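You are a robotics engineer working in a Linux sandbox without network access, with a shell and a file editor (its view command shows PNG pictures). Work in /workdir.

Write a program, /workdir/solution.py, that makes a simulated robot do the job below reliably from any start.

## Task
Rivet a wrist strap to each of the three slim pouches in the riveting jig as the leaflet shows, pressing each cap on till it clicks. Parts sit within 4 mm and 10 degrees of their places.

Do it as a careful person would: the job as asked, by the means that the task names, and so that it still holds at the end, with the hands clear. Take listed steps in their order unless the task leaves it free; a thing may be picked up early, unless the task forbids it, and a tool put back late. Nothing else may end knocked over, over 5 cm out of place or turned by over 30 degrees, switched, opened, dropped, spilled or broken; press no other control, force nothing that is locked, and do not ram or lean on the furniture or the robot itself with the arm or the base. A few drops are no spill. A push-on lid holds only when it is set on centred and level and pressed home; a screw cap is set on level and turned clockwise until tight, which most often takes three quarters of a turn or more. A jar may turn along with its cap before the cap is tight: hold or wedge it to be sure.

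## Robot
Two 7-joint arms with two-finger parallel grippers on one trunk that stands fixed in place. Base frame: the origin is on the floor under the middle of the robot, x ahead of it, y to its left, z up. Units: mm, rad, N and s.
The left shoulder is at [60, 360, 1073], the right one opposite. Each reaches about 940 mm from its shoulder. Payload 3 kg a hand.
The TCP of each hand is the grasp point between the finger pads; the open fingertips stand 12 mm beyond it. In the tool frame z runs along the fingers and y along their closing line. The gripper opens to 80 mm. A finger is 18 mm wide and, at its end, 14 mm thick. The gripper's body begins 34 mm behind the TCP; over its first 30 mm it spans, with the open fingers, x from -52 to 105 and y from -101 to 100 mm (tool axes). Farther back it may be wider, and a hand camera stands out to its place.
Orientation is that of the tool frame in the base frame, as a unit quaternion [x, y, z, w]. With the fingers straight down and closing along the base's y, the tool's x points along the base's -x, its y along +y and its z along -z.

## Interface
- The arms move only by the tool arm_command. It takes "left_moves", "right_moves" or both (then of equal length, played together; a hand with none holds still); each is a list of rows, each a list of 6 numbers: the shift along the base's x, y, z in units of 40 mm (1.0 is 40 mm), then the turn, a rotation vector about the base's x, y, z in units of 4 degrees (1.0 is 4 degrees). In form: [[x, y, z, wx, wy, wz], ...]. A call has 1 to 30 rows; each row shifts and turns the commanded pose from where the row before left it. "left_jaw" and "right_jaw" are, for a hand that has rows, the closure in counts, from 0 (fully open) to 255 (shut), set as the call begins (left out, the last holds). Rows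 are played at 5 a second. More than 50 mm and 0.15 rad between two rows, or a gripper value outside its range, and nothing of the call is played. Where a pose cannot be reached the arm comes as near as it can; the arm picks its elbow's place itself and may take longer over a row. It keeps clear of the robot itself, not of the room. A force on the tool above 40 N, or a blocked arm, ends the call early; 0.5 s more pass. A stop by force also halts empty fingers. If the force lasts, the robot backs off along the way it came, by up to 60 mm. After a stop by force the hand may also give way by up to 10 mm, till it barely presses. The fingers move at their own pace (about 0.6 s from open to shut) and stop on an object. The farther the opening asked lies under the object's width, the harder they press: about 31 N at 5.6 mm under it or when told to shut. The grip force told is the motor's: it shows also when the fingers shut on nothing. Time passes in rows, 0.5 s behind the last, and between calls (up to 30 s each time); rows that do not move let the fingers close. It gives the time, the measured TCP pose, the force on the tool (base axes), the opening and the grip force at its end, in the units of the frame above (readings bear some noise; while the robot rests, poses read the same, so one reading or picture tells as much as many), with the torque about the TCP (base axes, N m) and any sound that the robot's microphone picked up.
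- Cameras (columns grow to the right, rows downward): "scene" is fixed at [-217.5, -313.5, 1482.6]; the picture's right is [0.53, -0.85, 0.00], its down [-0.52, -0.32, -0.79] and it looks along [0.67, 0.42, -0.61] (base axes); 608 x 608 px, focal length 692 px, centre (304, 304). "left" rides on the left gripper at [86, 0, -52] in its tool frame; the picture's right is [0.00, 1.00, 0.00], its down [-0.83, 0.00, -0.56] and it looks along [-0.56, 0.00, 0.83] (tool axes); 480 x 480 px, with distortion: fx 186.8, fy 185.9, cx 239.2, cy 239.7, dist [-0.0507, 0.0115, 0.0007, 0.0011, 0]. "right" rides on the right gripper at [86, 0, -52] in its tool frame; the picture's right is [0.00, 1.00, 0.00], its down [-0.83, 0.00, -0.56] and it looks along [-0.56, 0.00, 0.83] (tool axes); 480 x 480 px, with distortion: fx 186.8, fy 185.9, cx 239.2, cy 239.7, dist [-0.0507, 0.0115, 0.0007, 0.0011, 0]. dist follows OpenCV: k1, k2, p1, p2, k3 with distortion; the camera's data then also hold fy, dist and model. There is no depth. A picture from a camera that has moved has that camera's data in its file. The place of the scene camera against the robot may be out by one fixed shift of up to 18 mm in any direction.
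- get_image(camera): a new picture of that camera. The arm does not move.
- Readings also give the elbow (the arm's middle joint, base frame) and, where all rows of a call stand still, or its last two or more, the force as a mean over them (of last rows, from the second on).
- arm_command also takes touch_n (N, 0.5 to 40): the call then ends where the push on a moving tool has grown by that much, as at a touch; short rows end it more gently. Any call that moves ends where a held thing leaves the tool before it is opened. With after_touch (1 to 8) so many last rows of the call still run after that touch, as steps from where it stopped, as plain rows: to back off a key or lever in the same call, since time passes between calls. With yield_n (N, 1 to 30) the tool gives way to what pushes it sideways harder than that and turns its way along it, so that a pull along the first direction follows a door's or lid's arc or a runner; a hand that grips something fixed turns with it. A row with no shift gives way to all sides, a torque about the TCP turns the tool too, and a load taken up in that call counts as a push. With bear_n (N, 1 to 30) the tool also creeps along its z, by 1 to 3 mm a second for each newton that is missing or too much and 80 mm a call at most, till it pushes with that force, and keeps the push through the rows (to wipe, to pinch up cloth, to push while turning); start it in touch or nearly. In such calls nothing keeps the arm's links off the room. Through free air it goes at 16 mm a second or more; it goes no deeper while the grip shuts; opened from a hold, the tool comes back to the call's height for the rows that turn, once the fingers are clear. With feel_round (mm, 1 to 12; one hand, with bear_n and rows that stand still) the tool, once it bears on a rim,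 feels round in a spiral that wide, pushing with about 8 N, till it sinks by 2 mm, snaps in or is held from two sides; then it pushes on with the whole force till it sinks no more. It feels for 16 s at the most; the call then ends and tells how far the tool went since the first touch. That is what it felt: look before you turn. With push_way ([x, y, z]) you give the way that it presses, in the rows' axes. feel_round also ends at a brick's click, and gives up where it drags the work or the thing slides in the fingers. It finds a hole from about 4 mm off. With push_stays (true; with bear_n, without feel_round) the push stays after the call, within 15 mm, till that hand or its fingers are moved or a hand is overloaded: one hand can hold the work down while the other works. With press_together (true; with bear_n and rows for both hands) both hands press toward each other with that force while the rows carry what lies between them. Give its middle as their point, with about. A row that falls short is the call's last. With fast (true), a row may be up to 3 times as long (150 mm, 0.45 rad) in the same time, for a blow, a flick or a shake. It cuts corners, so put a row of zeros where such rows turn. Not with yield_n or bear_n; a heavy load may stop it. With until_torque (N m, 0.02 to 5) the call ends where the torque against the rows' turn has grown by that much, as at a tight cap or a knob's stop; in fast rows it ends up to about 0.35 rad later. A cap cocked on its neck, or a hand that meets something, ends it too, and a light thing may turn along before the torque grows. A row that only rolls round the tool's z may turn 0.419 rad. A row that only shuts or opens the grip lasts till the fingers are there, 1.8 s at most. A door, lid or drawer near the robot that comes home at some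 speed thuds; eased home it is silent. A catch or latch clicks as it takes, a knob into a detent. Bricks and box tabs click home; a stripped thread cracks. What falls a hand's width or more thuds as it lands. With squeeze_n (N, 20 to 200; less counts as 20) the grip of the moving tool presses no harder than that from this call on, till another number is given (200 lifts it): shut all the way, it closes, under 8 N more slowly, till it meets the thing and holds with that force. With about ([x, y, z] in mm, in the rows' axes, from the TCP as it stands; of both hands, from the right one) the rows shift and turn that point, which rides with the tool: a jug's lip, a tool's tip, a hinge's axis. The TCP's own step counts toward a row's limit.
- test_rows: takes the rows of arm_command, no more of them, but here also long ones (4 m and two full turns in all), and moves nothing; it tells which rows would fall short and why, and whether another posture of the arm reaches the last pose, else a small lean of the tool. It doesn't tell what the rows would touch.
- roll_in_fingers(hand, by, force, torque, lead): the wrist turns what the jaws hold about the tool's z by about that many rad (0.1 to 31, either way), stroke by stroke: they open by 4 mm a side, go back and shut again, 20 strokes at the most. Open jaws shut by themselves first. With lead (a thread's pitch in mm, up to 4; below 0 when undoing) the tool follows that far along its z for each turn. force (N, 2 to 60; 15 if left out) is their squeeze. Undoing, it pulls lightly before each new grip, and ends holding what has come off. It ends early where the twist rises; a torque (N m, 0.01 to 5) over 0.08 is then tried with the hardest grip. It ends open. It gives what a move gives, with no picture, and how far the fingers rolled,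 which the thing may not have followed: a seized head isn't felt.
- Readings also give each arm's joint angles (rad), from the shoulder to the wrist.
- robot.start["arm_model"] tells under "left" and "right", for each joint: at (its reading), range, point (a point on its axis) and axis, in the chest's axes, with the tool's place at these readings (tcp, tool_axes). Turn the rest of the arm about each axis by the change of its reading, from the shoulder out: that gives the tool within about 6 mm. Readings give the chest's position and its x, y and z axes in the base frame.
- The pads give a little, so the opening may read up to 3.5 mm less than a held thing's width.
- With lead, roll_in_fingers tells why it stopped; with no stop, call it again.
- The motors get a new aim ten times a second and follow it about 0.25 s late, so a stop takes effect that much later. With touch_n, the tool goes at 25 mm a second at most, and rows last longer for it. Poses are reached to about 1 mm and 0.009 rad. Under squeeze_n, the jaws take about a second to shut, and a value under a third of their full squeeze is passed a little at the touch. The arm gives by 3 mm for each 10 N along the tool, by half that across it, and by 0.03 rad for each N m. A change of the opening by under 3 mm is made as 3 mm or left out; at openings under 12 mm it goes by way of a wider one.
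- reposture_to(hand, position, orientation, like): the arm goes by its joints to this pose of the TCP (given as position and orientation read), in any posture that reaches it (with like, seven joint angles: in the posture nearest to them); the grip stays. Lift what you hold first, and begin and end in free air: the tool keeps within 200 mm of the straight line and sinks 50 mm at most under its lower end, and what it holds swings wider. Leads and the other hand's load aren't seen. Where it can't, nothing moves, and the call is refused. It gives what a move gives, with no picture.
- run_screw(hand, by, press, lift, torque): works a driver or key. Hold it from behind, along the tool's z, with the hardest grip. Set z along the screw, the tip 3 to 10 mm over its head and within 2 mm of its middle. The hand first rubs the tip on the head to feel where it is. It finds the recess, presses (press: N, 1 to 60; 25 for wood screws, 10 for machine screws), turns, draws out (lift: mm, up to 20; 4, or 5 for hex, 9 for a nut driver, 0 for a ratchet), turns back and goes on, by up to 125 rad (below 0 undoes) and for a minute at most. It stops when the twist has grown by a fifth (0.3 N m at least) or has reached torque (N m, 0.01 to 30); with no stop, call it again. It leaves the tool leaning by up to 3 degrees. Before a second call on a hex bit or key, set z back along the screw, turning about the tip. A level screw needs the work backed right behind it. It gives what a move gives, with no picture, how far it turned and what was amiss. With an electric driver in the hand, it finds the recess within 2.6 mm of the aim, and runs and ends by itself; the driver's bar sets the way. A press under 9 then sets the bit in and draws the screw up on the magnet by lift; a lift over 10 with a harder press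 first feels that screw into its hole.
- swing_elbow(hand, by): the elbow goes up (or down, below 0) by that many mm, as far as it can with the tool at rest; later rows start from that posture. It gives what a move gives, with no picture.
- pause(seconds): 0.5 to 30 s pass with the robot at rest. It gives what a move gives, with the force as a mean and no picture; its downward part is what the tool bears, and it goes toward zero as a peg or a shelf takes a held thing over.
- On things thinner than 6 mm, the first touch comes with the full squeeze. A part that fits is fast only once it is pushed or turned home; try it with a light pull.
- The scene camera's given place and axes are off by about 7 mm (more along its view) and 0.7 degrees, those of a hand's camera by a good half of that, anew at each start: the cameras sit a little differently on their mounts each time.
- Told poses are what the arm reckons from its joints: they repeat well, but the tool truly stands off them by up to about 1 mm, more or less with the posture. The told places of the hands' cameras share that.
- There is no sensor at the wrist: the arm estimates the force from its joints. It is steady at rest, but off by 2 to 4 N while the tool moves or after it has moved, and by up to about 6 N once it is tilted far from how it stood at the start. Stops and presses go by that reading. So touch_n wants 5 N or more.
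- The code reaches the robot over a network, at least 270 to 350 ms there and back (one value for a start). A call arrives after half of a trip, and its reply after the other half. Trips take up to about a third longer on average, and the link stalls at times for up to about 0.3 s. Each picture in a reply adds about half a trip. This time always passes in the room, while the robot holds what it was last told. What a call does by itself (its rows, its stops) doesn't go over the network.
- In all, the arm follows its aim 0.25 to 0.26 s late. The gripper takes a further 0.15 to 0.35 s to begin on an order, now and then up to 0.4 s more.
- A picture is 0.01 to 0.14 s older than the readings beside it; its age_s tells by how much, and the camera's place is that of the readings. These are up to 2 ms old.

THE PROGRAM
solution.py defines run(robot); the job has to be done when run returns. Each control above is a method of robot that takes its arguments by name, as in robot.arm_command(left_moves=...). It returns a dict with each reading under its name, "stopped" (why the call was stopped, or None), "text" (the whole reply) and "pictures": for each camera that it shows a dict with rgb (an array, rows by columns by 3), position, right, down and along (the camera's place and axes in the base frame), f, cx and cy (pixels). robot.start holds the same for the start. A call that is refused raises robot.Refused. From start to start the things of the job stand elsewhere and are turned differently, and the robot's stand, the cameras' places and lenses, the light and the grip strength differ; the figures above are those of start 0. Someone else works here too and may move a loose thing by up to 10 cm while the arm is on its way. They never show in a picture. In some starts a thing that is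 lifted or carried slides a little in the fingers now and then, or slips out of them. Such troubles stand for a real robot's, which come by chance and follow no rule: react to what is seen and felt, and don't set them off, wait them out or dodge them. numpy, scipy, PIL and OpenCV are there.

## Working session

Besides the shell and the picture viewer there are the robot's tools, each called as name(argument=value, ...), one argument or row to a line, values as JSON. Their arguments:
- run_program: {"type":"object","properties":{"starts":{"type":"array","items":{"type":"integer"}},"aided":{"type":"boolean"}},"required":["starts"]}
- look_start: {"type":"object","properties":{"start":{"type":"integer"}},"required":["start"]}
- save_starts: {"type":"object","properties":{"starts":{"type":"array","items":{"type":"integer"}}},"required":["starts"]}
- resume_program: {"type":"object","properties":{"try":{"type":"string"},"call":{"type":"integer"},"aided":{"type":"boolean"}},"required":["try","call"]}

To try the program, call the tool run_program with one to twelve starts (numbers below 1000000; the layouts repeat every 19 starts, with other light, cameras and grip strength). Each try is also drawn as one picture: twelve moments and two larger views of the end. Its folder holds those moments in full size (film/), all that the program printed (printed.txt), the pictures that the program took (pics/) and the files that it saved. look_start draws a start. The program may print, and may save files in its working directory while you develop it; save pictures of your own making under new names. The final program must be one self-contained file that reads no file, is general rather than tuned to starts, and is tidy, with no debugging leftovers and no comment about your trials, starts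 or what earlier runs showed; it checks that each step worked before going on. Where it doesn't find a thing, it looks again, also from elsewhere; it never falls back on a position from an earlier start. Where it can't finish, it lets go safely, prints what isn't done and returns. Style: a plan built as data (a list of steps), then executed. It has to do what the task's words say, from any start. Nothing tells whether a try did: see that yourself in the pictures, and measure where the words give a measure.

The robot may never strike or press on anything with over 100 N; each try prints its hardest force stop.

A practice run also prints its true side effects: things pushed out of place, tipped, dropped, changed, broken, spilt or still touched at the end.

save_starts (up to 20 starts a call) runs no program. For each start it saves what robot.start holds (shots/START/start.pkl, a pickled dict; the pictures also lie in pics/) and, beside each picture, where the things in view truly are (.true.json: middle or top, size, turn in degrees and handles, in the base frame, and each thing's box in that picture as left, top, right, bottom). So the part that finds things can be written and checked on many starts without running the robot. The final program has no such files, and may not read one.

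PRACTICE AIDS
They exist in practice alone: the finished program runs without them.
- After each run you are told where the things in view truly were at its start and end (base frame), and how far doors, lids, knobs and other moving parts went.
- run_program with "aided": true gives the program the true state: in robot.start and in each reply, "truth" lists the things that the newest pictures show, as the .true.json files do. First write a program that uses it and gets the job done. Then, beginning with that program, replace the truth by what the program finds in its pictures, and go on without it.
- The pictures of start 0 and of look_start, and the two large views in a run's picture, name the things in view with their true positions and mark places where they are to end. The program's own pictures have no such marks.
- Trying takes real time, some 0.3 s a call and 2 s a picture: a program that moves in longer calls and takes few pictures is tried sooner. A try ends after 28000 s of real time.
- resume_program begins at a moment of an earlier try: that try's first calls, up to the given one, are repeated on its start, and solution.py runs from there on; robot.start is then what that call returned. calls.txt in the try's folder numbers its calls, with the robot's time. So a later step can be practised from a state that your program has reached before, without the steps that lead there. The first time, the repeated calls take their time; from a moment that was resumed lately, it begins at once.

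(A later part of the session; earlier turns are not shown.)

```bash
cd /workdir; cat src/f_finding.py src/c_shapes.py
```

```text
# ---------------------------------------------------------------- finding things

STEEL_TINT = (-0.01, -0.055)


def tints(view):
    """Logarithms of red and blue against green, with the gripper's grey body as neutral."""
    logs = np.log(view.smooth + 4)
    tint = np.dstack([logs[..., 0] - logs[..., 1], logs[..., 2] - logs[..., 1]])
    return tint - np.median(tint[-25:].reshape(-1, 2), axis=0)


def redness(view):
    """How much redder than the green table top each pixel is."""
    red = tints(view)[..., 0]
    return red - np.percentile(red[view.hidden == 0], 15)


def darkness(view, width):
    """Logarithm of how much darker each pixel is than what surrounds things of this many pixels."""
    green = np.log(cv2.GaussianBlur(view.rgb[..., 1], (0, 0), 1.0) + 4)
    return cv2.morphologyEx(green, cv2.MORPH_BLACKHAT, np.ones((width, width), np.uint8))


def lightness(view):
    """Logarithm of each pixel's brightness against the picture's usual one."""
    logs = np.log(view.smooth[..., 1] + 4)
    return soft(logs - np.median(logs[view.hidden == 0]), -1, 1)


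def pouch_colour(view):
    """Dark, and neither as green as the table nor as brown as the jig."""
    return np.min([soft(darkness(view, 121), 0.2, 0.6), soft(redness(view), 0.03, 0.1), soft(tints(view)[..., 1], -0.065, 0.015)], axis=0)


def shine(view):
    """How much each pixel looks like steel: grey without being dark, or a small glint; more so at an edge."""
    grey = soft(np.linalg.norm(tints(view) - STEEL_TINT, axis=-1), 0.12, 0.04)
    logs = np.log(view.smooth + 4)
    glint = logs[..., 1] - np.log(cv2.medianBlur(view.smooth[..., 1].astype(np.uint8), 21) + 4.0)
    edge = np.hypot(cv2.Sobel(logs, -1, 1, 0), cv2.Sobel(logs, -1, 0, 1)).max(-1)
    return np.minimum(np.maximum(grey, soft(glint, 0.1, 0.4)), soft(darkness(view, 41), 0.75, 0.45)) + np.tanh(edge / 0.32)


def gleam(view):
    """How much a white highlight close by stands out."""
    white = cv2.GaussianBlur(view.rgb.min(-1), (0, 0), 1.0)
    around = np.maximum(cv2.medianBlur(white.astype(np.uint8), 21), np.median(white[view.hidden == 0]))
    return soft(cv2.dilate(np.log((white + 4) / (around + 4.0)), np.ones((7, 7), np.uint8)), 0.05, 0.5)


def soft(values, low, high):
    """From -1 at `low` to 1 at `high`."""
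    return np.clip(2 * (values - low) / (high - low) - 1, -1, 1).astype(np.float32)


class Chart:
    """A level grid of cells, onto which pictures are laid as if seen from straight above."""

    def __init__(self, base, xs, ys, z, cell):
        self.cell = cell
        xs, ys = np.arange(*xs, cell), np.arange(*ys, cell)
        self.points = apply(base, np.stack([*np.meshgrid(xs, ys, indexing='ij'), np.full((len(xs), len(ys)), z)], -1))
        self.yaw = yaw_of(base)

    def lay(self, view, image, jig=None):
        """The image's value at each cell, and how finely the picture shows the cell (0: not at all)."""
        seen = apply(inverse(view.camera), self.points)
        uv = view.pixels(seen)
        shown = view.shows(uv) & (np.hypot(seen[..., 0], seen[..., 1]) < 2 * seen[..., 2])
        if jig is not None:
            shown &= ~behind_leaflet(view.camera[:3, 3], self.points, jig)
        reach = np.linalg.norm(seen, axis=-1)
        return sample(image, uv), shown * (view.camera[2, 3] - self.points[..., 2]) * (200 / reach) ** 3 / 200

    def merge(self, views, feature, jig=None, doubt=1e-3, unseen=0):
        laid = [self.lay(view, feature(view), jig) for view in views] + [(np.full(self.points.shape[:2], unseen), doubt)]
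        return (sum(value * weight for value, weight in laid) / sum(weight for _, weight in laid)).astype(np.float32)

    def kernel(self, patches, yaw):
        """Patches are (low corner, high corner, value); later ones cover earlier ones."""
        half = int(max(np.hypot(*np.abs([low, high]).max(0)) for low, high, _ in patches) / self.cell) + 1
        steps = np.arange(-half, half + 1) * self.cell
        local = np.stack(np.meshgrid(steps, steps, indexing='ij'), -1) @ turn(0, 0, yaw)[:2, :2]
        kernel = np.zeros(local.shape[:2], np.float32)
        for low, high, value in patches:
            kernel[((local >= low) & (local <= high)).all(-1)] = value
        for sign in (1, -1):
            kernel[kernel * sign > 0] /= 2 * max(abs(kernel[kernel * sign > 0].sum()), 1)
        return kernel

    def match(self, values, patches, yaws):
        """For each cell the best agreement (up to 1) with a pattern centred there, and its yaw."""
        stack = np.stack([cv2.filter2D(values, -1, self.kernel(patches, yaw), borderType=cv2.BORDER_CONSTANT) for yaw in yaws])
        return stack.max(0), np.asarray(yaws)[stack.argmax(0)]

    def peaks(self, score, least, spacing, yaws=None):
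        """The best places in falling order."""
        score, found = score.copy(), []
        while score.max() > least and len(found) < 12:
            cell = np.unravel_index(score.argmax(), score.shape)
            place = self.points[cell]
            found.append(Found(level(*place, self.yaw + (0 if yaws is None else yaws[cell])), float(score[cell])))
            score[np.linalg.norm(self.points - place, axis=-1) < spacing] = -np.inf
        return found


def behind_leaflet(eye, points, jig):
    local = inverse(jig @ LEAFLET)
    eye, points = apply(local, eye), apply(local, points)
    share = eye[0] / np.minimum(eye[0] - points[..., 0], -1e-6)
    crossing = eye[1] + share * (points[..., 1] - eye[1])
    return (points[..., 0] > -5) & (np.minimum(np.abs(crossing), np.abs(points[..., 1]) - 3) < LEAFLET_HALF + 5)


def spot_jig(view):
    chart = Chart(np.eye(4), (150, 1000), (-550, 850), TABLE_ABOUT + PLATE[2], 3.0)
    x, y, _ = PLATE
    patches = [((-x - 25, -y - 15), (x - 10, y + 15), -1), ((-x, -y), (x, y), 1)]
    score, yaws = chart.match(chart.merge([view], lambda v: soft(redness(v), 0.05, 0.17)), patches, span(-15, 15, 3))
    return [Found(found.frame @ level(0, 0, -PLATE[2]), found.support) for found in chart.peaks(score, 0.55, 200, yaws)]


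def locate_board(views, jig):
    """The frame of the board that holds the tabs and caps, or None."""
    chart = Chart(jig, (-300, 300), (-650, -100), BOARD[2], 2.5)
    x, y, _ = BOARD
    patches = [((-x - 12, -y - 12), (x + 12, y + 12), -1), ((-x, -y), (x, y), 1)]
    patches += [((TAB_X - 12, row - 9), (TAB_X + 9, row + 9), -1) for row in BOARD_ROWS]
    values = chart.merge(views, lambda v: soft(redness(v), 0.12, 0.24), jig)
    score, yaws = chart.match(values, patches, span(-60, 60, 3))
    for top, _ in chart.peaks(score, 0.5, 200, yaws):
        return locate(views, board_shape, top @ level(0, 0, -BOARD[2]), (3, 3, FIXED, FIXED, FIXED, 2), 0, (5, 4, 3, 2, 1.5)).frame
    return None


def spot_bars(views, room, height, half_width, gap=0):
    """Frames under the middles of dark things as long as a pouch; which end has the flap is left open."""
    chart = Chart(room.jig, *TABLE_TOP, height, 2.5)
    half = np.array([(POUCH_HIGH[0] - POUCH_LOW[0]) / 2 - gap, half_width])
    patches = [(-half - gap - 10, half + gap + 10, -1), (-half - gap, half + gap, 0), (-half, half, 1)]
    score, yaws = chart.match(chart.merge(views, pouch_colour, room.jig, unseen=-0.5), patches, span(-90, 86, 4))
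    return [Found(found.frame @ level(0, 0, -height), found.support) for found in chart.peaks(score, 0.45, 45, yaws)]


def new_to(room, views):
    """The views with the known pouches and the tabs left out."""
    known = [piece for part in room.parts if part.kind in ('pouch', 'tab') for piece in part.solid]
    return [view.without(known) for view in views]


def spot_pouches(views, room):
    """Those that lie beside a known pouch show best without it, those that lie on it only with it."""
    spots = [spot_bars(these, room, 16, (POUCH_HIGH[1] - POUCH_LOW[1]) / 2) for these in (new_to(room, views), views)]
    return ranked(spots[0] + [b for b in spots[1] if all(apart(a.frame[:3, 3], b.frame[:3, 3]) > 10 for a in spots[0])])


def spot_standing(views, room):
    """Pouches that stand on a long edge."""
    return spot_bars(new_to(room, views), room, 35, 8, 14)


def tabs_near(view, views, base, reach):
    """Tabs whose bright stud on its dark band shows in one picture within reach of a frame; all the pictures give their height."""
    def rear_shape(eye):
        outline = lying_tab_shape(eye)
        return outline[outline[:, 0] < -12]

    chart = Chart(base, (-reach - 50, reach + 50), (-reach - 50, reach + 50), 0, 1.5)
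    patches = [((x - half, -2.6), (x + half, 2.6), sign) for x, half, sign in ((0, 2.6, 1), (-9.5, 3.5, -1), (9.5, 3.5, -1), (42.5, 3.5, -1))]
    score, yaws = chart.match(chart.merge([view], lightness), patches, span(0, 350, 10))
    score[np.linalg.norm(chart.points - base[:3, 3], axis=-1) > reach] = 0
    for stud, _ in chart.peaks(score, 0.25, 14, yaws)[:3]:
        ray = stud[:3, 3] - view.camera[:3, 3]
        near_views = best_views(views, stud[:3, 3], 3) or [view]
        for pitch in (0, 14, -14):
            guesses = (stud @ level(0, 0, 0, yaw + end) @ frame(axes=turn(0, pitch, 0)) @ level(-TAB_STUD, 0, -5.3)
                       for yaw in span(-15, 15, 3) for end in (0, 180))
            guess = ranked(best_shift(near_views, rear_shape, guess, span(-18, 30, 2)[:, None] * ray / ray[2]) for guess in guesses)[0]
            found = locate(near_views, lying_tab_shape, guess.frame, (1.5, 1.5, 3, 8, 8, 3), 0, (4, 3, 2, 1.5, 1.5))
            yield Found(found.frame, found.support - 0.03 * (pitch != 0))


def spot_tabs(views, room):
    """Frames at the studs of tabs that are not known yet."""
    known = [piece for part in room.parts if part.kind != 'pouch' for piece in part.solid[:2]]
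    spots = []
    for found in ranked(found for view in views for found in tabs_near(view.without(known), views, level(*view.camera[:2, 3], room.table + 20), 180)):
        stud = level(*apply(found.frame, (TAB_STUD, 0, 0)))
        if found.support > 0.25 and all(apart(stud[:3, 3], spot.frame[:3, 3]) > 12 for spot in spots):
            spots.append(Found(stud, found.support))
    return spots


def spot_steel(views, room, feature=shine):
    """Places where something small and steely lies that is not a known thing."""
    chart = Chart(room.jig, (-215, 225), TABLE_TOP[1], 0.0, 1.5)
    chart.points[..., 2] = room.floor(chart.points) + 4
    views = [view.without(room.fixtures()) for view in views]
    values = chart.merge(views, feature, room.jig, 0.02, -1)
    middle = chart.match(values, [((-4.6, -4.6), (4.6, 4.6), 1)], [0])[0]
    around = np.sort([chart.match(values, [((8.5, -4), (14, 4), 1)], [yaw])[0] for yaw in span(0, 330, 30)], axis=0)
    return [Found(found.frame @ level(0, 0, -4), found.support) for found in chart.peaks(middle - around[-3:].mean(0), 0.2, 14)]


def spot_caps(views, room):
    return spot_steel(views, room, lambda view: 0.5 * shine(view) + 1.5 * gleam(view))


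# Standing, leaning and lying: the lean, the azimuths to try, the fit's spread, and how much less to trust it.
POST_POSTURES = ((0, [0], FLAT, 0),
                 (40, span(0, 340, 20), (1.5, 1.5, 1.5, 10, 10, FIXED), 0.08),
                 (109, span(0, 345, 15), (0.5, 1.5, 1.5, 10, FIXED, FIXED), 0))


def resting_post(place, lean, azimuth):
    """Frame of a post with its middle over a place on the floor and its stem leaning toward an azimuth."""
    axes = turn(0, 0, azimuth) @ turn(0, lean, 0)
    lowest = apply(frame(axes=axes), [(6, 0, 0), (6, 0, POST_HEAD), (2, 0, POST_LENGTH)])[:, 2].min()
    return frame(place - axes[:, 2] * (4, 4, 0) - (0, 0, lowest), axes)


def best_views(views, place, count):
    """The views that show a place from nearest by."""
    ring = place + 9 * circle((0, 0, 0.5), 1, ANY, 6)[:, :3]
    clear = [view for view in views if view.shows(view.project(ring)).all() and apply(inverse(view.camera), place)[2] > 20]
    return sorted(clear, key=lambda view: np.linalg.norm(view.camera[:3, 3] - place))[:count]


def settle_post(views, guess):
    """How a post near this place on the floor stands, leans or lies."""
    shifts = grid(span(-4, 4, 1), span(-4, 4, 1), [0])
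    results = []
    for lean, azimuths, spread, doubt in POST_POSTURES:
        for posed, score in ranked(best_shift(views, post_shape, resting_post(guess[:3, 3], lean, azimuth), shifts) for azimuth in azimuths)[:3]:
            found = locate(views, post_shape, posed, spread, 0, (2, 1.5, 1.5))
            if not lean or lean_of(found.frame) > 25:
                results.append((score + found.support + (0 if lean else 0.1), Found(found.frame, found.support - doubt)))
    return max(results, key=lambda entry: entry[0])[1]


def cup_is_empty(view, anvil):
    """An empty cup is darker than the anvil's top round it; a post's head is not."""
    def brightness(*radii):
        points = np.vstack([circle((0, 0, 0), radius, ANY, 16)[:, :3] for radius in radii])
        return np.median(sample(view.smooth, view.project(apply(anvil, points))[None]))
    return brightness(3.2, 4.0, 4.8) < 0.83 * brightness(7.5, 8.8)


def settle_pouch(views, guess):
    """How a pouch lies whose middle is near this frame, on its back or on its face. Its height and lean take two pictures."""
    free = len(views) > 1
    shifts = grid(span(-12, 12, 1.5), span(-12, 12, 1.5), span(-9, 33, 3) if free else [0])
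    centre = np.array([*POUCH_MIDDLE, POUCH_HIGH[2] / 2])
    results = []
    for yaw, roll in itertools.product((0, 180), (0, 180)):
        end = best_shift(views, pouch_shape, guess @ level(0, 0, centre[2], yaw) @ frame(axes=turn(roll, 0, 0)) @ frame(-centre), shifts)
        end = locate(views, pouch_shape, end.frame, (3, 3, 3, 3, 4, 4) if free else FLAT_TURNING, 0, (5, 4, 3, 2, 1.5, 1.5))
        end = locate(views, flap_shape, end.frame, (0.5, 0.5, FIXED, FIXED, FIXED, 0.5), 0, (1.5,))
        results.append(Found(end.frame, end.support - 0.04 * bool(roll)))
    return ranked(results)[0]


def settle_tab(views, guess):
    """How a tab lies whose stud is near this frame."""
    return ranked([Found(guess, 0.0), *(found for view in views for found in tabs_near(view, views, guess @ level(0, 0, 5), 20))])[0]


def is_bright(views, place):
    """Whether there is a white highlight at a place."""
    def whiteness(view):
        disc = apply(inverse(view.camera), place) + np.vstack([circle((0, 0, 0), radius, ANY, 16)[:, :3] for radius in (1, 2, 3, 4)])
        return np.percentile(sample(view.smooth, view.pixels(disc)[None]).min(-1), 90) / np.median(view.smooth[view.hidden == 0, 1])
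    return np.median([whiteness(view) for view in views]) > 1.13


def settle_cap(views, guess):
    """How a cap near this place on the floor lies: upright unless another way fits clearly better."""
    free = len(views) > 1
    shifts = grid(span(-6, 6, 1), span(-6, 6, 1), span(-10, 12, 2) if free else [0])
    results = [locate(views, dome_shape, best_shift(views, dome_shape, guess, shifts).frame, (1.5, 1.5, 1.5, 3, 3, FIXED) if free else FLAT)]
    middle = apply(results[0].frame, (0, 0, 4))
    shifts = grid(span(-3, 3, 1), span(-3, 3, 1), span(-3, 3, 1.5))
    for lean, azimuths in ((90, span(0, 340, 20)), (150, span(0, 300, 60))):
        guesses = (frame(middle, turn(0, 0, azimuth) @ turn(0, lean, 0)) @ level(0, 0, -3.3) for azimuth in azimuths)
        for posed, _ in ranked(best_shift(views, toppled_cap_shape, guess, shifts) for guess in guesses)[:2 * free]:
            found = locate(views, toppled_cap_shape, posed, (1.5, 1.5, 1.5, 15, 15, FIXED), 0, (2, 2, 1.5, 1.5))
            results.append(Found(found.frame, found.support - 0.05))
    return ranked(Found(place, support * is_bright(views, apply(place, (0, 0, 3.5)))) for place, support in results)[0]


# ---------------------------------------------------------------- the things
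# Each has its own frame, with z up from its underside. The pouch and the tab
# have their origin at the hole; x points away from the robot when they lie in
# the jig.

TABLE_ABOUT = 740.0
LOW_THINGS_TOP = 34.0
TABLE_TOP = ((-230.0, 235.0), (-490.0, 680.0))
BOARD = (95.0, 85.0, 9.0)
BOARD_ROWS, TAB_X, TAB_Z, CAP_X, CAP_Z = (50.0, 0.0, -50.0), -33.5, 21.0, 62.3, 19.0
PLATE = (105.0, 150.0, 10.0)
ANVIL_X, ANVIL_YS, ANVIL_TOP, CUP_FLOOR = -45.8, (-95.0, 0.0, 95.0), 19.6, 16.8
POST_HEAD, POST_LENGTH = 3.0, 15.0
FLAP_LOW, FLAP_TOP = 9.5, 12.5
POUCH_LOW, POUCH_HIGH = (-12.6, -16.8, 0.0), (138.2, 38.7, 22.0)
POUCH_MIDDLE = (62.8, 10.95)
TAB_THICK, TAB_RING, TAB_STUD = 3.5, -24.7, -44.2
CAP_RESTING = 28.0
CAP_PROFILE = ((6.4, 0.0), (6.4, 4.8), (5.7, 6.0), (4.2, 6.8), (2.2, 7.2), (0.5, 7.3))
HEAD_PROFILE = ((4.8, 0.0), (5.6, 0.8), (6.0, 1.8), (6.0, POST_HEAD))


def skirted(outline, eye, drop):
    """The outline of a slab: where a side faces the eye, its lower edge bounds the slab."""
    outline = outline.copy()
    outline[facing(outline, eye) > 0, 2] -= drop
    return outline


def jig_shape(eye):
    x, y, z = PLATE
    edges = polyline([(x, y), (-x, y), (-x, -y), (x, -y)], z, ANY, 6)
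    parts = [edges[facing(edges, eye) < 0.3]]
    for y in ANVIL_YS:
        parts += [circle((ANVIL_X, y, ANVIL_TOP - 0.5), 10.1, BRIGHTER, 16),
                  circle((ANVIL_X, y, ANVIL_TOP), 6.35, DARKER, 24),
                  line((-82.85, y - 10, 23.3), (-82.85, y + 10, 23.3), ANY, 2.5)]
    return np.vstack(parts)


def anvil_shape(eye):
    return np.vstack([circle((0, 0, -0.5), 10.1, BRIGHTER, 16), circle((0, 0, 0), 6.35, DARKER, 32)])


def stem_shape(eye, low=POST_HEAD + 1):
    toward = unit(np.array([eye[0], eye[1], 0.0]))
    side = 2.0 * np.array([-toward[1], toward[0], 0.0])
    top, bottom = np.array([0, 0, POST_LENGTH - 1.0]), np.array([0, 0, low])
    tip = circle((0, 0, POST_LENGTH - 0.5), 1.75, ANY, 16)
    if math.hypot(eye[0], eye[1]) < 0.3 * abs(eye[2]):
        return tip
    tip = tip[tip[:, :3] @ toward * eye[2] < 0]
    return np.vstack([line(side + bottom, side + top, ANY, 1.0), line(top - side, bottom - side, ANY, 1.0), tip])


def crosses(points, eye, radius, low, high):
    """Whether the lines from points to the eye pass through a cylinder about the z axis."""
    path = points[:, None] + span(0.5, 20, 0.5)[:, None] * unit(eye - points)[:, None]
    return ((np.hypot(path[..., 0], path[..., 1]) < radius) & (path[..., 2] > low) & (path[..., 2] < high)).any(1)


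def silhouette(profile, eye):
    """The outline of a convex turned part with this profile of radii and heights."""
    angle = np.radians(span(0, 352.5, 7.5))
    body = np.vstack([np.c_[radius * np.cos(angle), radius * np.sin(angle), np.full(len(angle), z)] for radius, z in profile])
    ahead = unit(-eye)
    right = unit(np.cross(ahead, (0.001, 0.002, 1)))
    rays = body - eye
    flat = np.c_[rays @ right, rays @ np.cross(right, ahead)] / (rays @ ahead)[:, None]
    rim = body[cv2.convexHull(flat.astype(np.float32), returnPoints=False).ravel()]
    steps = np.roll(rim, -1, 0) - rim
    return np.c_[rim + steps / 2, unit(steps), np.full(len(rim), ANY)]


def head_shape(eye):
    """A post's head: its upper edge from above, else its silhouette and the flat under it."""
    rise = unit(eye)[2]
    head = circle((0, 0, POST_HEAD), 6.0, ANY, 36) if rise > 0.45 else silhouette(HEAD_PROFILE, eye)
    if rise < -0.3:
        head = np.vstack([head, circle((0, 0, 0), HEAD_PROFILE[0][0], ANY, 24)])
    return head[~crosses(head[:, :3], eye, 2.7, POST_HEAD, POST_LENGTH + 0.5)]


def post_shape(eye):
    stem = stem_shape(eye)
    return np.vstack([head_shape(eye), stem[~crosses(stem[:, :3], eye, 6.3, 0, POST_HEAD)]])


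def board_shape(eye):
    x, y, z = BOARD
    edges = polyline([(-x, -y), (x, -y), (x, y), (-x, y), (-x, -y)], z, ANY, 5)
    return skirted(edges, eye, z)


def cap_shape(eye):
    """The dome against what lies behind it."""
    outline = silhouette(CAP_PROFILE, eye)
    return outline[outline[:, 2] > 3.0]


def dome_shape(eye):
    """The part of the cap that mirrors the ceiling; its wall mirrors the floor."""
    return silhouette(((6.15, 5.2), *CAP_PROFILE[2:]), eye)


def toppled_cap_shape(eye):
    """The whole cap, with its flat underside and the hole in it where they show."""
    outline = [silhouette(CAP_PROFILE, eye)]
    if unit(eye)[2] < -0.3:
        outline += [circle((0, 0, 0), radius, kind, 24) * (1, -1, 1, 1, -1, 1, 1) for radius, kind in ((6.3, BRIGHTER), (2.2, DARKER))]
    return np.vstack(outline)


def gripped_cap_shape(eye):
    """Over the dark tab the whole cap stands out."""
    outline = silhouette(CAP_PROFILE, eye)
    outline[:, 6] = BRIGHTER
    return outline


def two_faced(shape):
    """A pouch's back is the mirror image of its face."""
    def either(eye):
        if eye[2] > POUCH_HIGH[2] / 2:
            return shape(eye)
        outline = shape(eye * (1, 1, -1) + (0, 0, POUCH_HIGH[2])) * (1, 1, -1, -1, -1, 1, 1)
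        outline[:, 2] += POUCH_HIGH[2]
        return outline
    return either


@two_faced
def flap_shape(eye):
    (x, right, _), (_, left, _) = POUCH_LOW, POUCH_HIGH
    edges = polyline([(11, left), (x, left), (x, right), (11, right)], FLAP_TOP, DARKER, 2.5)
    stitches = [polyline([(-10.5, y + 1), (-10.5, y - 1)], FLAP_TOP, BRIGHTER, 2) for y in span(-10.6, 34.4, 5)]
    stitches += [polyline([(-9.4, y - 1), (-9.4, y + 1)], FLAP_TOP, BRIGHTER, 2) for y in span(-10.6, 34.4, 5)]
    edges = skirted(edges, eye, FLAP_TOP - FLAP_LOW)
    edges[:, 6] = ANY
    return np.vstack([edges, circle((0, 0, FLAP_TOP), 2.9, ANY, 28), *stitches])


def gripped_flap_shape(eye, opening):
    """Between the fingers the pouch is squashed to their opening."""
    outline = flap_shape(eye)
    outline[:, 1] *= min(1.0, (opening + 1.2) / (POUCH_HIGH[1] - POUCH_LOW[1]))
    return outline


@two_faced
def pouch_shape(eye):
    (_, right, _), (end, left, _) = POUCH_LOW, POUCH_HIGH
    sides = np.vstack([polyline([(15, right), (end - 3, right)], 11.0, DARKER, 4),
                       polyline([(end - 3, left), (15, left)], 11.0, DARKER, 4)])
    return np.vstack([flap_shape(eye), sides[np.abs(facing(sides, eye)) < 0.45]])


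def tab_shape(eye):
    half = [(10.9, 0), (10.9, 5.8), (4.2, 11.2), (0, 11.5), (-5.8, 11.4), (-14.5, 5.5), (-17.5, 5.5)]
    edges = np.vstack([polyline(half, TAB_THICK, DARKER, 1.2), polyline([(-21.05, 5), (-21.05, 0)], TAB_THICK, DARKER, 1.2),
                       polyline([(-29.2, 0), (-29.2, 3.8)], 4.7, DARKER, 1.2),
                       polyline([(-33, 4), (-39, 4)], 4.7, DARKER, 1.5),
                       polyline([(-49, 4), (-56, 4)], 4.7, DARKER, 1.5)])
    outline = [skirted(mirrored(edges), eye, TAB_THICK), circle((TAB_STUD, 0, 5.3), 3.7, BRIGHTER, 16)]
    if unit(eye)[2] > 0.9:
        outline.append(circle((0, 0, TAB_THICK), 2.45, DARKER, 20))
    return np.vstack(outline)


def lying_tab_shape(eye):
    """With the steel ring and the start of the strap, which show where the tab lies on something dark."""
    outer, inner = (circle((TAB_RING, 0, 2.2), radius, BRIGHTER, 40)[6:15] for radius in (9.2, 7.0))
    strap = polyline([(-58.5, 6.3), (-67, 6.6)], 3.0, DARKER)
    return np.vstack([tab_shape(eye), mirrored(np.vstack([outer, inner * (1, 1, 1, -1, -1, -1, 1), strap]))])
```

```bash
cd /workdir; cat src/e_room.py src/g_grips.py; cat dev/dl.py dev/t74.py
```

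```text
# ---------------------------------------------------------------- keeping clear
# A solid is a list of boxes; a box is the frame at its middle and its half sizes.

def box(low, high, base=np.eye(4)):
    low, high = np.array(low, float), np.array(high, float)
    return base @ frame((low + high) / 2), np.abs(high - low) / 2


def placed(base, solid):
    return [(base @ middle, half) for middle, half in solid]


def bottom(solid):
    return min(middle[2, 3] - np.abs(middle[2, :3]) @ half for middle, half in solid)


def round_box(radius, low, high):
    """An upright cylinder, as the four boxes that make up an octagon."""
    return [box((-radius, -0.415 * radius, low), (radius, 0.415 * radius, high), level(0, 0, 0, yaw)) for yaw in (0, 45, 90, 135)]


LEAFLET = frame((112, 0, 0), turn(0, 21.3, 0))
LEAFLET_HALF = 210.0
TALL_THINGS = [
    box((-1, -LEAFLET_HALF, 0), (4, LEAFLET_HALF, 320), LEAFLET),
    box((0, -120, 0), (130, 120, 320), LEAFLET),
    box((233, -2000, -500), (900, 2000, 2000)),
    box((187, -2000, -500), (900, -485, 2000)),
]
TABLE = [box((TABLE_TOP[0][0], TABLE_TOP[1][0], -50), (TABLE_TOP[0][1], TABLE_TOP[1][1], 0))]
JIG_SOLID = [box((-PLATE[0], -PLATE[1], 0), PLATE), box((112, -LEAFLET_HALF, 0), (233, LEAFLET_HALF, 4))] + [
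    part for y in ANVIL_YS for part in (
        box((ANVIL_X - 10, y - 10, 0), (ANVIL_X + 10, y + 10, ANVIL_TOP)), box((-101, y - 12, 0), (-82, y + 12, 28)),
        box((75, y - 25, 0), (81, y - 19, 28)), box((75, y + 42, 0), (81, y + 48, 28)))]
BOARD_SOLID = [box((-BOARD[0], -BOARD[1], 0), BOARD)] + [
    part for y in BOARD_ROWS for part in (
        box((CAP_X - 4, y - 4, 0), (CAP_X + 4, y + 4, CAP_Z + 3)), box((-96, y - 8, 0), (TAB_X - 3, y + 8, TAB_Z)),
        box((-6, y - 9, 0), (12, y + 9, BOARD[2] + 2)))]
SOLIDS = {
    'post': [box((-6, -6, 0), (6, 6, POST_HEAD)), box((-2, -2, 0), (2, 2, POST_LENGTH))],
    'pouch': [box((x, POUCH_LOW[1], POUCH_HIGH[2] - top), (end, POUCH_HIGH[1], top))
              for x, end, top in ((25, POUCH_HIGH[0], POUCH_HIGH[2]), (POUCH_LOW[0], 14, FLAP_TOP), (14, 25, 17))],
    'tab': [box((-14, -11, 0), (11, 11, TAB_THICK)), box((-55, -9, 0), (-14, 9, 5)), box((-100, -10, -14), (-55, 10, 5)),
            box((-125, -18, -21), (-100, 18, -10)), box((-164, -18, -21), (-125, 18, -20))],
    'cap': [box((-6.6, -6.6, 0), (6.6, 6.6, 7))],
}
FLAT_BOXES = {'post': 0, 'pouch': 3, 'tab': 1, 'cap': 0}
HAND_SOLID = [
    box((-20, -103, -107), (20, 103, -34)), box((-32, -32, -112), (32, 32, -88)),
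    box((-52, -17, -81), (-20, 17, -44)),
    box((77, -13, -83), (112, 13, -48)), box((20, -6, -101), (80, 6, -70)),
    box((-31, -93, -153), (31, -30, -110)), box((-7, 30, -128), (7, 104, -106)),
] + round_box(45, -300, -110)
SIDESTEPS = ((0, 0), (15, 0), (35, 0), (0, 25), (0, 50), (5, 75), (0, 100))
FINGER_STEPS = ((9, 0, 14.3, -6, FINGERTIP), (10.5, 7, 21, -18, -6), (10.5, 10, 30, -36, -18))
WRIST_BACK, WRIST_OFFSET, WRIST_HALF = 207.0, 88.0, (58.0, 135.0, 58.0)


def hand_solid(opening):
    return HAND_SOLID + [box((-x, side * (opening / 2 + inner), top), (x, side * (opening / 2 + outer), tip))
                         for x, inner, outer, top, tip in FINGER_STEPS for side in (1, -1)]


def wrist_frame(hand, tool):
    """Where the forearm ends; y runs along the axis of the joint there."""
    flange = apply(tool, (0, 0, -WRIST_BACK))
    axis = unit(np.cross(tool[:3, 2], (hand.shoulder - flange) * (1, 1, 0)))
    inward = np.cross(axis, tool[:3, 2])
    return frame(flange + WRIST_OFFSET * inward, np.c_[inward, axis, tool[:3, 2]])


def reach_margin(hand, pose):
    """How much the elbow and the wrist have to spare in this pose; below zero it is out of reach."""
    arm = wrist_frame(hand, tool_frame(pose))[:3, 3] - hand.shoulder
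    length, twist = np.linalg.norm(arm), (pose[3] - heading(arm)) * hand.side
    return min(length - 215, 695 - length, 3 * (twist + 200), 3 * (110 - twist))


def separation(frames, halves, solid):
    """For each of a stack of solids a lower bound on its distance from another solid."""
    others, sizes = np.array([middle for middle, _ in solid]), np.array([half for _, half in solid])
    axes = frames[:, :, None, :3, :3].swapaxes(-1, -2)
    cosines = axes @ others[:, :3, :3]
    offset = (axes @ (others[:, :3, 3] - frames[:, :, None, :3, 3])[..., None])[..., 0]
    a, b, spread = halves[:, None, :, None], sizes[:, None, :], np.abs(cosines)
    faces = np.maximum(np.abs(offset) - a[..., 0] - (spread * b).sum(-1),
                       np.abs((offset[..., None] * cosines).sum(-2)) - sizes - (spread * a).sum(-2))
    one, two = [1, 2, 0], [2, 0, 1]
    edges = (np.abs(offset[..., two, None] * cosines[..., one, :] - offset[..., one, None] * cosines[..., two, :])
             - a[..., one, :] * spread[..., two, :] - a[..., two, :] * spread[..., one, :]
             - b[..., one] * spread[..., two] - b[..., two] * spread[..., one]) / np.sqrt(np.maximum(1 - spread ** 2, 1e-4))
    return np.maximum(faces.max(-1), np.where(spread < 0.999, edges, -np.inf).max((-1, -2))).min((1, 2))


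def near(solid, point, distance):
    """The boxes of a solid that come within a horizontal distance of a point."""
    return [(middle, half) for middle, half in solid if apart(middle[:3, 3], point) - np.linalg.norm(half) < distance]


def distinct(way):
    return way[:1] + [b for a, b in zip(way, way[1:]) if np.linalg.norm(b - a) > 0.01]


class Part:
    """A loose thing as last seen. `state` is 'loose', 'held' or 'fitted'; `spent` lists the grips that
    failed. A part that cannot be taken is `doubted`: it may be something else."""

    def __init__(self, kind, place):
        self.kind, self.frame, self.state = kind, place, 'loose'
        self.spent, self.doubted = [], False

    @property
    def position(self):
        return self.frame[:3, 3]

    @property
    def solid(self):
        return placed(self.frame, SOLIDS[self.kind])


class Room:
    """What stands in the hands' way."""

    def __init__(self, jig):
        self.jig, self.board, self.parts = jig, None, []

    @property
    def table(self):
        return self.jig[2, 3]

    def on_board(self, part):
        return self.board is not None and (np.abs(apply(inverse(self.board), part.position)[:2]) < BOARD[:2]).all()

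    def solids(self, but=None):
        """What lies on the table, each with the number of its first boxes that a part can rest on."""
        solids = [(placed(self.jig, JIG_SOLID), 1)] + ([(placed(self.board, BOARD_SOLID), 1)] if self.board is not None else [])
        return solids + [(part.solid, FLAT_BOXES[part.kind]) for part in self.parts if part is not but and part.state != 'held']

    def things(self, but=None):
        return [piece for solid, _ in self.solids(but) for piece in solid]

    def fixtures(self):
        """The small things that rise from the floor."""
        return [piece for solid, flat in self.solids() for piece in solid[flat:]]

    def floor(self, points, but=None):
        """Height of the table or of the flat thing on it under each point."""
        height = np.full(np.shape(points)[:-1], self.table)
        for middle, half in (piece for solid, flat in self.solids(but) for piece in solid[:flat]):
            over = (np.abs(apply(inverse(middle), points)[..., :2]) < half[:2]).all(-1)
            height = np.where(over, np.maximum(height, middle[2, 3] + half[2]), height)
        return height

    def gaps(self, hand, poses, opening, load=(), but=None, only_tall=False):
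        """For each pose the distance from the tall things, and from the table and what lies on it."""
        solid = hand_solid(opening) + list(load)
        tools = np.array([tool_frame(pose) for pose in poses])
        frames = tools[:, None] @ np.array([middle for middle, _ in solid])
        frames = np.concatenate([frames, [[wrist_frame(hand, tool)] for tool in tools]], 1)
        halves = np.array([half for _, half in solid] + [WRIST_HALF])
        tall = separation(frames, halves, placed(self.jig, TALL_THINGS))
        if only_tall:
            return tall
        bottoms = frames[..., 2, 3] - (np.abs(frames[..., 2, :3]) * halves).sum(-1) - self.table
        low = bottoms.min(1) - LOW_THINGS_TOP
        close = low < 10
        if close.any():
            deep = bottoms.min(0) < LOW_THINGS_TOP + 10
            places = frames[close][:, deep, :3, 3].reshape(-1, 3)
            centre = places.mean(0)
            radius = max(apart(centre, place) for place in places) + np.linalg.norm(halves[deep], axis=1).max() + 10
            low[close] = separation(frames[close][:, deep], halves[deep], placed(self.jig, TABLE) + near(self.things(but), centre, radius))
        return tall, np.minimum(low, 10)

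    def passes(self, hand, way, opening, load, but, needs):
        """Whether the hand keeps the needed gaps all along a way."""
        for a, b in zip(way, way[1:]):
            count = 2 + int(max(np.linalg.norm((b - a)[:3]) / 10, np.abs(b - a)[3:].max() / 4))
            poses = np.linspace(a, b, count)
            tall, low = self.gaps(hand, poses, opening, load, but)
            if tall.min() < needs[0] or low.min() < needs[1] or min(reach_margin(hand, pose) for pose in poses) < needs[2]:
                return False
        return True

    def needs(self, hand, poses, opening, load, but):
        """The gaps to keep near these poses: the usual ones, or less where they leave no more."""
        tall, low = self.gaps(hand, poses, opening, load, but)
        return min(20, tall.min() - 1.5), min(3.5, low.min() - 0.5), min(-10, *(reach_margin(hand, pose) - 5 for pose in poses))

    def way_out(self, hand, pose, opening, load=(), but=None):
        """Poses that lead from a pose up to the height for crossing, from where the hand can draw back."""
        tall, low, reach = self.needs(hand, [pose], opening, load, but)
        outward = math.copysign(1, pose[1] - self.jig[1, 3])
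        rise = self.table + LOW_THINGS_TOP + 6 - bottom(placed(tool_frame(pose), hand_solid(opening) + list(load)))
        rise = rise if rise > 2 else 0.0
        for squeeze, (back, aside), first in itertools.product((0, 3.5), SIDESTEPS, (rise, min(rise, 13))):
            beside = pose + (-back, aside * outward, 0, 0, 0)
            way = [pose, raised(pose, first), raised(beside, first), raised(beside, rise)]
            drawn = np.r_[min(beside[0], self.jig[0, 3] + 20), way[-1][1:]]
            if self.passes(hand, [way[-1], drawn], opening, load, but, (tall - squeeze, low, -math.inf)) \
                    and self.passes(hand, way, opening, load, but, (tall - squeeze, low, reach)):
                return distinct(way)
        return None

    def allows(self, hand, pose, opening, load=(), but=None, tall=20, low=2.5):
        """Whether the hand can get to a pose with these gaps; the one below it may be 3 mm less."""
        if reach_margin(hand, pose) < 15:
            return False
        gaps = self.gaps(hand, [pose, raised(pose, 3)], opening, load, but)
        return gaps[0].min() >= tall and gaps[1][1] >= low and self.way_out(hand, pose, opening, load, but) is not None

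    def route(self, hand, goal, opening, load=(), but=None):
        """Poses that lead from where the hand is to the goal, over the things and round the leaflet."""
        out, back = self.way_out(hand, hand.pose, opening, load, but), self.way_out(hand, goal, opening, load, but)
        if out and back:
            needs = self.needs(hand, [out[0], out[-1], back[0], back[-1]], opening, load, but)
            if apart(out[0], goal) < 40 and self.passes(hand, [out[0], goal], opening, load, but, needs):
                return [goal]
            for lift, limit in itertools.product((0, 20, 60), (math.inf, 60, 20, -20, -60, -110)):
                ends = [np.r_[min(pose[0], self.jig[0, 3] + limit), raised(pose, lift)[1:]] for pose in (out[-1], back[-1])]
                for bend in ([], [np.r_[self.jig[0, 3] - 20, np.mean(ends, 0)[1:]]]):
                    way = [out[-1], ends[0], *bend, ends[1], back[-1]]
                    if self.passes(hand, way, opening, load, but, needs):
                        return distinct(out + way[1:-1] + back[::-1])[1:] or [goal]
        raise Trouble(f'no clear way for the {hand.name} arm')


# ---------------------------------------------------------------- grips

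Grip = namedtuple('Grip', 'pose opening width grade')
Grip.__doc__ = """A way to take a part, with the jaws' opening before and their width on it. `grade`
tells how often the part has then to be set down and taken anew before it can go into the jig."""

YAWS = sorted(span(-120, 120, 10), key=abs)
TILTS, FLIPPING_TILT = (-30.0, 48.0), -70.0
FLIPPING_GRIP = (15, 45, 108, 0)
LEVEL = {'post': 5, 'pouch': 5, 'tab': 3.5, 'cap': 12}
STEM_WIDTH, HEAD_WIDTH, CAP_WIDTH, POUCH_WIDTH = 3.4, 11.0, 11.7, 46.5
# Where along a tab it can be held, and its width there.
TAB_HOLDS = ((-1, 20.8), (5, 20.8), (8.5, 20.8), (-8, 20.8), (TAB_RING, 17), (TAB_STUD, 7.5))


def righting_grips(middle, azimuth, width):
    """Across a small round part that leans toward an azimuth, with the hand leaning so that it can stand it up."""
    yield Grip(pose_at(middle, (-5, 0, 8.7), azimuth, 45), 24, width, 1)
    yield Grip(pose_at(middle, (3, 0, 9.3), azimuth + 180, -28), 24, width, 1)


def post_grips(place):
    """By the stem; in a corner, with one finger sweeping it in. A lying post is stood up, or else first moved into the open."""
    lean, azimuth = lean_of(place), heading(place[:3, 2])
    head, stem, tip = apply(place, [(0, 0, 2), (0, 0, POST_HEAD + 1), (0, 0, POST_LENGTH)])
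    if lean < 10:
        for yaw in YAWS:
            yield Grip(pose_at(stem, (5, 0, FINGERTIP), yaw), 20, STEM_WIDTH, 0)
        for along, aside, tilt, yaw in itertools.product((0, -5), (0, 15, -15, 34, -34), (-3, -6, -10, -20), span(-40, 40, 5)):
            yield Grip(pose_at(stem, (along, aside, FINGERTIP + 1), yaw, tilt), min(OPEN, 20 + 2 * abs(aside)), STEM_WIDTH, 1)
    elif lean < 70:
        for side, tilt in itertools.product((1, -1), (0, 10, 20, 30)):
            above_head = apply(place, (0, 0, POST_HEAD + 1 + abs(lean - tilt) / 10))
            yield Grip(pose_at(above_head, (side * (4 - tilt / 5), 0, FINGERTIP), azimuth + 90 - 90 * side, side * tilt), 22, STEM_WIDTH, 1)
    else:
        yield from righting_grips(head, azimuth, HEAD_WIDTH)
        under = np.r_[tip[:2], bottom(placed(place, SOLIDS['post']))]
        for askew, half_turn in itertools.product((0, 10, -10, 20, -20, 30, -30), (0, 180)):
            yield Grip(pose_at(under, (0, 0, FINGERTIP + 1), azimuth + half_turn + askew), 18 + abs(askew) / 10, STEM_WIDTH, 2)


def pouch_grips(place):
    """Across the body; for the jig, from the flap's end, where the camera sees the hole. One that
    lies on its face is taken by the far end, so that the hand can tip it over its flap."""
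    for choice in [*itertools.product((15, 19), (0, -20, 20, 40), (55, 75, 95, 35, 115, 25), (0, 180)), FLIPPING_GRIP]:
        height, tilt, along, half_turn = choice
        middle = apply(place, (along, POUCH_MIDDLE[1], POUCH_HIGH[2] / 2))
        pose = np.r_[middle + (0, 0, height - POUCH_HIGH[2] / 2 + abs(tilt) / 15), yaw_of(place) + half_turn, tilt]
        grade = 1 + (choice != FLIPPING_GRIP) if lean_of(place) > 90 else int(choice != (15, 0, 55, 0) or lean_of(place) > 1)
        yield Grip(pose, 53 + height, POUCH_WIDTH, grade)


def tab_grips(place):
    """Across the head; where there is no room for that, by the ring or the band."""
    lowest = bottom(placed(place, SOLIDS['tab'][:1]))
    for (along, width), spare, half_turn in itertools.product(TAB_HOLDS, (11, 6.5), (0, 180)):
        x, y, z = apply(place, (along, 0, 0))
        pose = pose_at((x, y, max(lowest, z - 2.5)), (0, 0, FINGERTIP + 0.6), yaw_of(place) + half_turn)
        yield Grip(pose, width + spare, width, int((along, half_turn) != (-1, 0) or lean_of(place) > 9))


def cap_grips(place):
    """By its rim. A toppled cap is stood up, in two goes if it lies on its dome, or else first moved into the open."""
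    lean, azimuth, middle = lean_of(place), heading(place[:3, 2]), apply(place, (0, 0, 2.4))
    if lean < 50:
        for tilt, rise, yaw in itertools.product((0, -15), (0, 2), YAWS):
            pose = pose_at(place[:3, 3], (0, 0, FINGERTIP + 0.8 + rise - tilt / 8), yaw, tilt)
            yield Grip(pose, 26 + rise, CAP_WIDTH, int(any((tilt, rise, lean > 1))))
    else:
        for yaw in [azimuth] if lean < 150 else span(0, 345, 15):
            yield from righting_grips(middle, yaw, CAP_WIDTH)
        for yaw in azimuth + span(0, 270, 90):
            yield Grip(pose_at(middle, (0, 0, FINGERTIP - 3.5), yaw), 24, CAP_WIDTH, 2)


Kind = namedtuple('Kind', 'spot mark settle views height backs least shape spread grips centre')
Kind.__doc__ = """How a part is found: `spot` gives places where its `mark` may be, and `settle` its frame from so
many `views`, taken from this `height` and these distances, at `least` with this support. How it is measured from
nearby: its `shape` and the `spread` of the fit. How it is taken: its `grips`, which bring its `centre` midway
between the fingers."""
NEAR_FIRST, FAR_FIRST = (15, 70, 110, 150), (70, 100, 45, 150, 15)
KINDS = {
    'post': Kind(spot_steel, (0, 0, 4), settle_post, 3, 105, NEAR_FIRST, 0.5, post_shape, FLAT, post_grips, (0, 0, 8)),
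    'pouch': Kind(spot_pouches, (*POUCH_MIDDLE, 0), settle_pouch, 2, 150, FAR_FIRST, 0.5,
                  pouch_shape, FLAT_TURNING, pouch_grips, (*POUCH_MIDDLE, 0)),
    'tab': Kind(spot_tabs, (TAB_STUD, 0, 0), settle_tab, 2, 120, NEAR_FIRST, 0.32, lying_tab_shape, FLAT_TURNING, tab_grips, (0, 0, 0)),
    'cap': Kind(spot_caps, (0, 0, 2.4), settle_cap, 3, 105, NEAR_FIRST, 0.55, cap_shape, FLAT, cap_grips, (0, 0, 2.4)),
}


def footprint(part):
    """A level frame under a part's mark, at the height of its underside."""
    return level(*apply(part.frame, KINDS[part.kind].mark)[:2], bottom(part.solid[:2]), yaw_of(part.frame))


def lay(room, part, place):
    """Note where a part was seen. If it lies nearly level, or nearly on the floor, it is taken to do so exactly."""
    middle = apply(place, (*KINDS[part.kind].centre[:2], 0))
    part.frame = level(*place[:2, 3], middle[2], yaw_of(place)) if lean_of(place) < LEVEL[part.kind] else place
    gap = bottom(part.solid[:1]) - room.floor(middle, part)
    if lean_of(part.frame) < 10 and -3.5 < gap < 2.5:
        part.frame = frame((0, 0, -gap)) @ part.frame


def wound(hand, pose):
    """The pose with its yaw counted the way that the wrist can turn."""
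    middle = heading(pose[:2] - hand.shoulder[:2]) - 45 * hand.side
    return np.r_[pose[:3], middle + wrap(pose[3] - middle), pose[4]]


def choose_grip(room, part, hands, able, limit=math.inf, spent=()):
    """The easiest hand and grip for a part, or None. Only the `able` hands reach its place in the
    jig. Setting the part down once counts 10 toward the limit, a tight place up to 25; without a
    limit, the hand may go where it has next to no room."""
    options = []
    for rank, hand in enumerate(hands):
        grips = [grip._replace(pose=wound(hand, grip.pose), grade=max(grip.grade, int(hand not in able)))
                 for grip in KINDS[part.kind].grips(part.frame) if 10 * grip.grade < limit]
        gaps = room.gaps(hand, [grip.pose for grip in grips], 40, only_tall=True) if grips else []
        for grip, gap in zip(grips, gaps):
            effort = (10 * grip.grade + 1.2 * max(0, 20 - gap) + 0.05 * max(0, 80 - reach_margin(hand, grip.pose)) + rank
                      + 0.01 * (abs(grip.pose[3]) + abs(grip.pose[4])) + 0.1 * abs(grip.opening - grips[0].opening)
                      + 8 * sum(hand is used and np.abs(grip.pose - pose).max() < 8 for used, pose in spent))
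            if effort < limit and gap > -1.5:
                options.append((effort, hand, grip))
    for tall, low in ((2.5, 2.5), (-1.5, 0.3))[:1 + (limit == math.inf)]:
        for _, hand, grip in sorted(options, key=lambda option: option[0]):
            if room.allows(hand, grip.pose, grip.opening, (), part, tall, low):
                return hand, grip
    return None


def choose_slide(room, part, hands, able):
    """For a part that has no room round it: a hand, a pose with the shut fingers on its top, and
    a shift that slides it to where it can be taken; else None."""
    start, others = part.frame, room.things(but=part)
    frames, halves = (np.array(column) for column in zip(*placed(level(0, 0, 2) @ start, SOLIDS[part.kind][:2])))
    top = np.r_[apply(start, KINDS[part.kind].centre)[:2], frames[0, 2, 3] + halves[0, 2] - 2]
    for distance, azimuth in itertools.product((15, 30, 50), yaw_of(start) + span(0, 330, 30)):
        shift = np.r_[turn(0, 0, azimuth)[:2, 0] * distance, 0, 0, 0]
        gaps = separation(np.array([frame(share * shift[:3]) @ frames for share in span(0, 1, 0.2)]), halves, others)
        part.frame = frame(shift[:3]) @ start
        better = gaps.min() > min(gaps[0] - 0.5, 0) and choose_grip(room, part, hands, able)
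        part.frame = start
        for hand, yaw, ahead in itertools.product(hands, (0, 90, -90, 180), (0, 4, 8)) if better else ():
            pose = wound(hand, pose_at(top + ahead * unit(shift[:3]), (0, 0, FINGERTIP), yaw_of(start) + yaw))
            if all(room.allows(hand, pose + share * shift, 0, (), part, tall=5, low=1) for share in (0, 0.5, 1)):
                return hand, pose, shift
    return None


def choose_sweep(room, hands, place):
    """For a pouch that stands on its edge: a hand and the poses between which its shut fingers push it over; else None."""
    def space(side):
        pieces = placed(place @ level(-POUCH_MIDDLE[0], 45 * side - POUCH_MIDDLE[1], 12), SOLIDS['pouch'])
        return separation(np.array([[middle for middle, _ in pieces]]), np.array([half for _, half in pieces]), room.things())[0]

    for side, hand, yaw in itertools.product(sorted((1, -1), key=space, reverse=True), hands, (0, 180, 90, -90)):
        ends = [wound(hand, pose_at(apply(place, (0, side * y, 42)), (0, 0, FINGERTIP), yaw_of(place) + yaw)) for y in (-50, 25)]
        if abs(ends[0][3] - ends[1][3]) < 1 and all(room.allows(hand, pose, 0, tall=12) for pose in ends):
            return (hand, *ends)
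    return None


def level_tilt(part, held):
    """The tilt that comes nearest to making a held part upright."""
    lowest = FLIPPING_TILT if part.kind == 'pouch' else TILTS[0]
    return float(np.clip(math.degrees(math.atan2(held[0, 2], -held[2, 2])), lowest, TILTS[1]))


def withdrawn(pose, rise):
    """Where the open fingers go from a part: up, or back if it has to fall over toward the hand."""
    return np.r_[apply(tool_frame(pose), (0, 0, -70)), pose[3:]] if pose[4] < FLIPPING_TILT + 15 else raised(pose, rise)


def is_free(room, part, place):
    """Whether a part could lie at this place on the table, well apart from the other things."""
    pieces = placed(place, SOLIDS[part.kind])
    points = np.vstack([apply(inverse(room.jig) @ middle, corners(-half, half))[:, :2] for middle, half in pieces])
    low, high = np.transpose(TABLE_TOP)
    frames, halves = (np.array(column) for column in zip(*pieces))
    return (points > low + 25).all() and (points < high - 25).all() and separation(frames[None], halves, room.things(but=part))[0] > 25


def choose_rest(room, hand, hands, able):
    """A pose that sets the held part down where it can be taken in a better grip, and its frame there."""
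    part, held, grip, load = hand.part, hand.held, hand.grip, hand.load[:2]
    tilt = level_tilt(part, held) if grip.grade < 2 else grip.pose[4]
    height = room.table - bottom(placed(tool_frame((0, 0, 0, 0, tilt)), hand_solid(grip.opening) + load))
    twist = yaw_of(tool_frame((0, 0, 0, 0, tilt)) @ held)
    yaws = sorted(span(-180, 165, 15), key=lambda yaw: yaw ** 2 + wrap(yaw + twist) ** 2)
    spots = sorted(apply(room.jig, grid(span(-170, 50, 20), span(-430, 610, 20), [0])), key=lambda spot: apart(spot, hand.pose))
    for choosy, spot, yaw in itertools.product((True, False), spots, yaws):
        pose = wound(hand, np.r_[spot[:2], height, yaw, tilt])
        rest = tool_frame(pose) @ held
        if grip.grade < 2:
            rest = level(*rest[:2, 3], room.table, yaw_of(rest))
        if reach_margin(hand, pose) > 40 and is_free(room, part, rest) and room.allows(hand, raised(pose, 8), grip.opening, load, part, low=8) \
                and room.allows(hand, withdrawn(pose, 25), grip.opening, (), part, tall=10):
            before, part.frame = part.frame, rest
            better = choose_grip(room, part, hands, able, 10 * max(grip.grade - 1, 0) + 4)
            part.frame = before
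            if better or not choosy:
                return pose, rest
    raise Trouble(f'no free spot for the {part.kind}')
from ov import *
import os
def load(name):
    D=pickle.load(open(f'/workdir/tmp/drops/{name}.pkl','rb'))
    views=[]
    for p,m,o,t in D['pics']:
        v=View(p,m,o); v.tool=t; views.append(v)
    R=D['room']; room=Room(R['jig']); room.board=R['board']
    for k,f,s in R['parts']:
        p=Part(k,f); p.state=s; room.parts.append(p)
    D['views']=views; D['roomo']=room
    return D
def names(kind): return sorted(os.path.basename(f)[:-4] for f in glob.glob(f'/workdir/tmp/drops/{kind}_*.pkl'))
from ov import *
import time
def setup(run,k=-1,call=None):
    D=getlog(run); R=D['rooms'][k] if call is None else [r for r in D['rooms'] if r['call']<=call][-1]
    room=Room(R['jig']); room.board=R['board']
    for kind,f,s in R['parts']:
        p=Part(kind,f); p.state=s; room.parts.append(p)
    fake=type('R',(),{'start':D['log'][0][2]})(); hands=[Hand(fake,n) for n in ('right','left')]
    return D,room,hands
if __name__=='__main__':
    D,room,hands=setup('029_start101',call=108)
    p=[p for p in room.parts if p.kind=='post' and p.state=='loose'][0]
    print(p.position,yaw_of(room.jig),apply(inverse(room.jig),p.position),apply(inverse(room.jig),room.board[:3,3]))
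    h=hands[0]
    grips=[g._replace(pose=wound(h,g.pose)) for g in post_grips(p.frame)]
    gaps=room.gaps(h,[g.pose for g in grips],40,only_tall=True)
    for k in np.argsort(-gaps)[:14]:
        g=grips[k]; t,l=room.gaps(h,[g.pose,raised(g.pose,3)],g.opening,(),p)
        print(apply(inverse(tool_frame(g.pose)),p.position).round(),g.pose[3:],g.opening,gaps[k].round(1),t,l,round(reach_margin(h,g.pose)),room.way_out(h,g.pose,g.opening,(),p) is not None)
```

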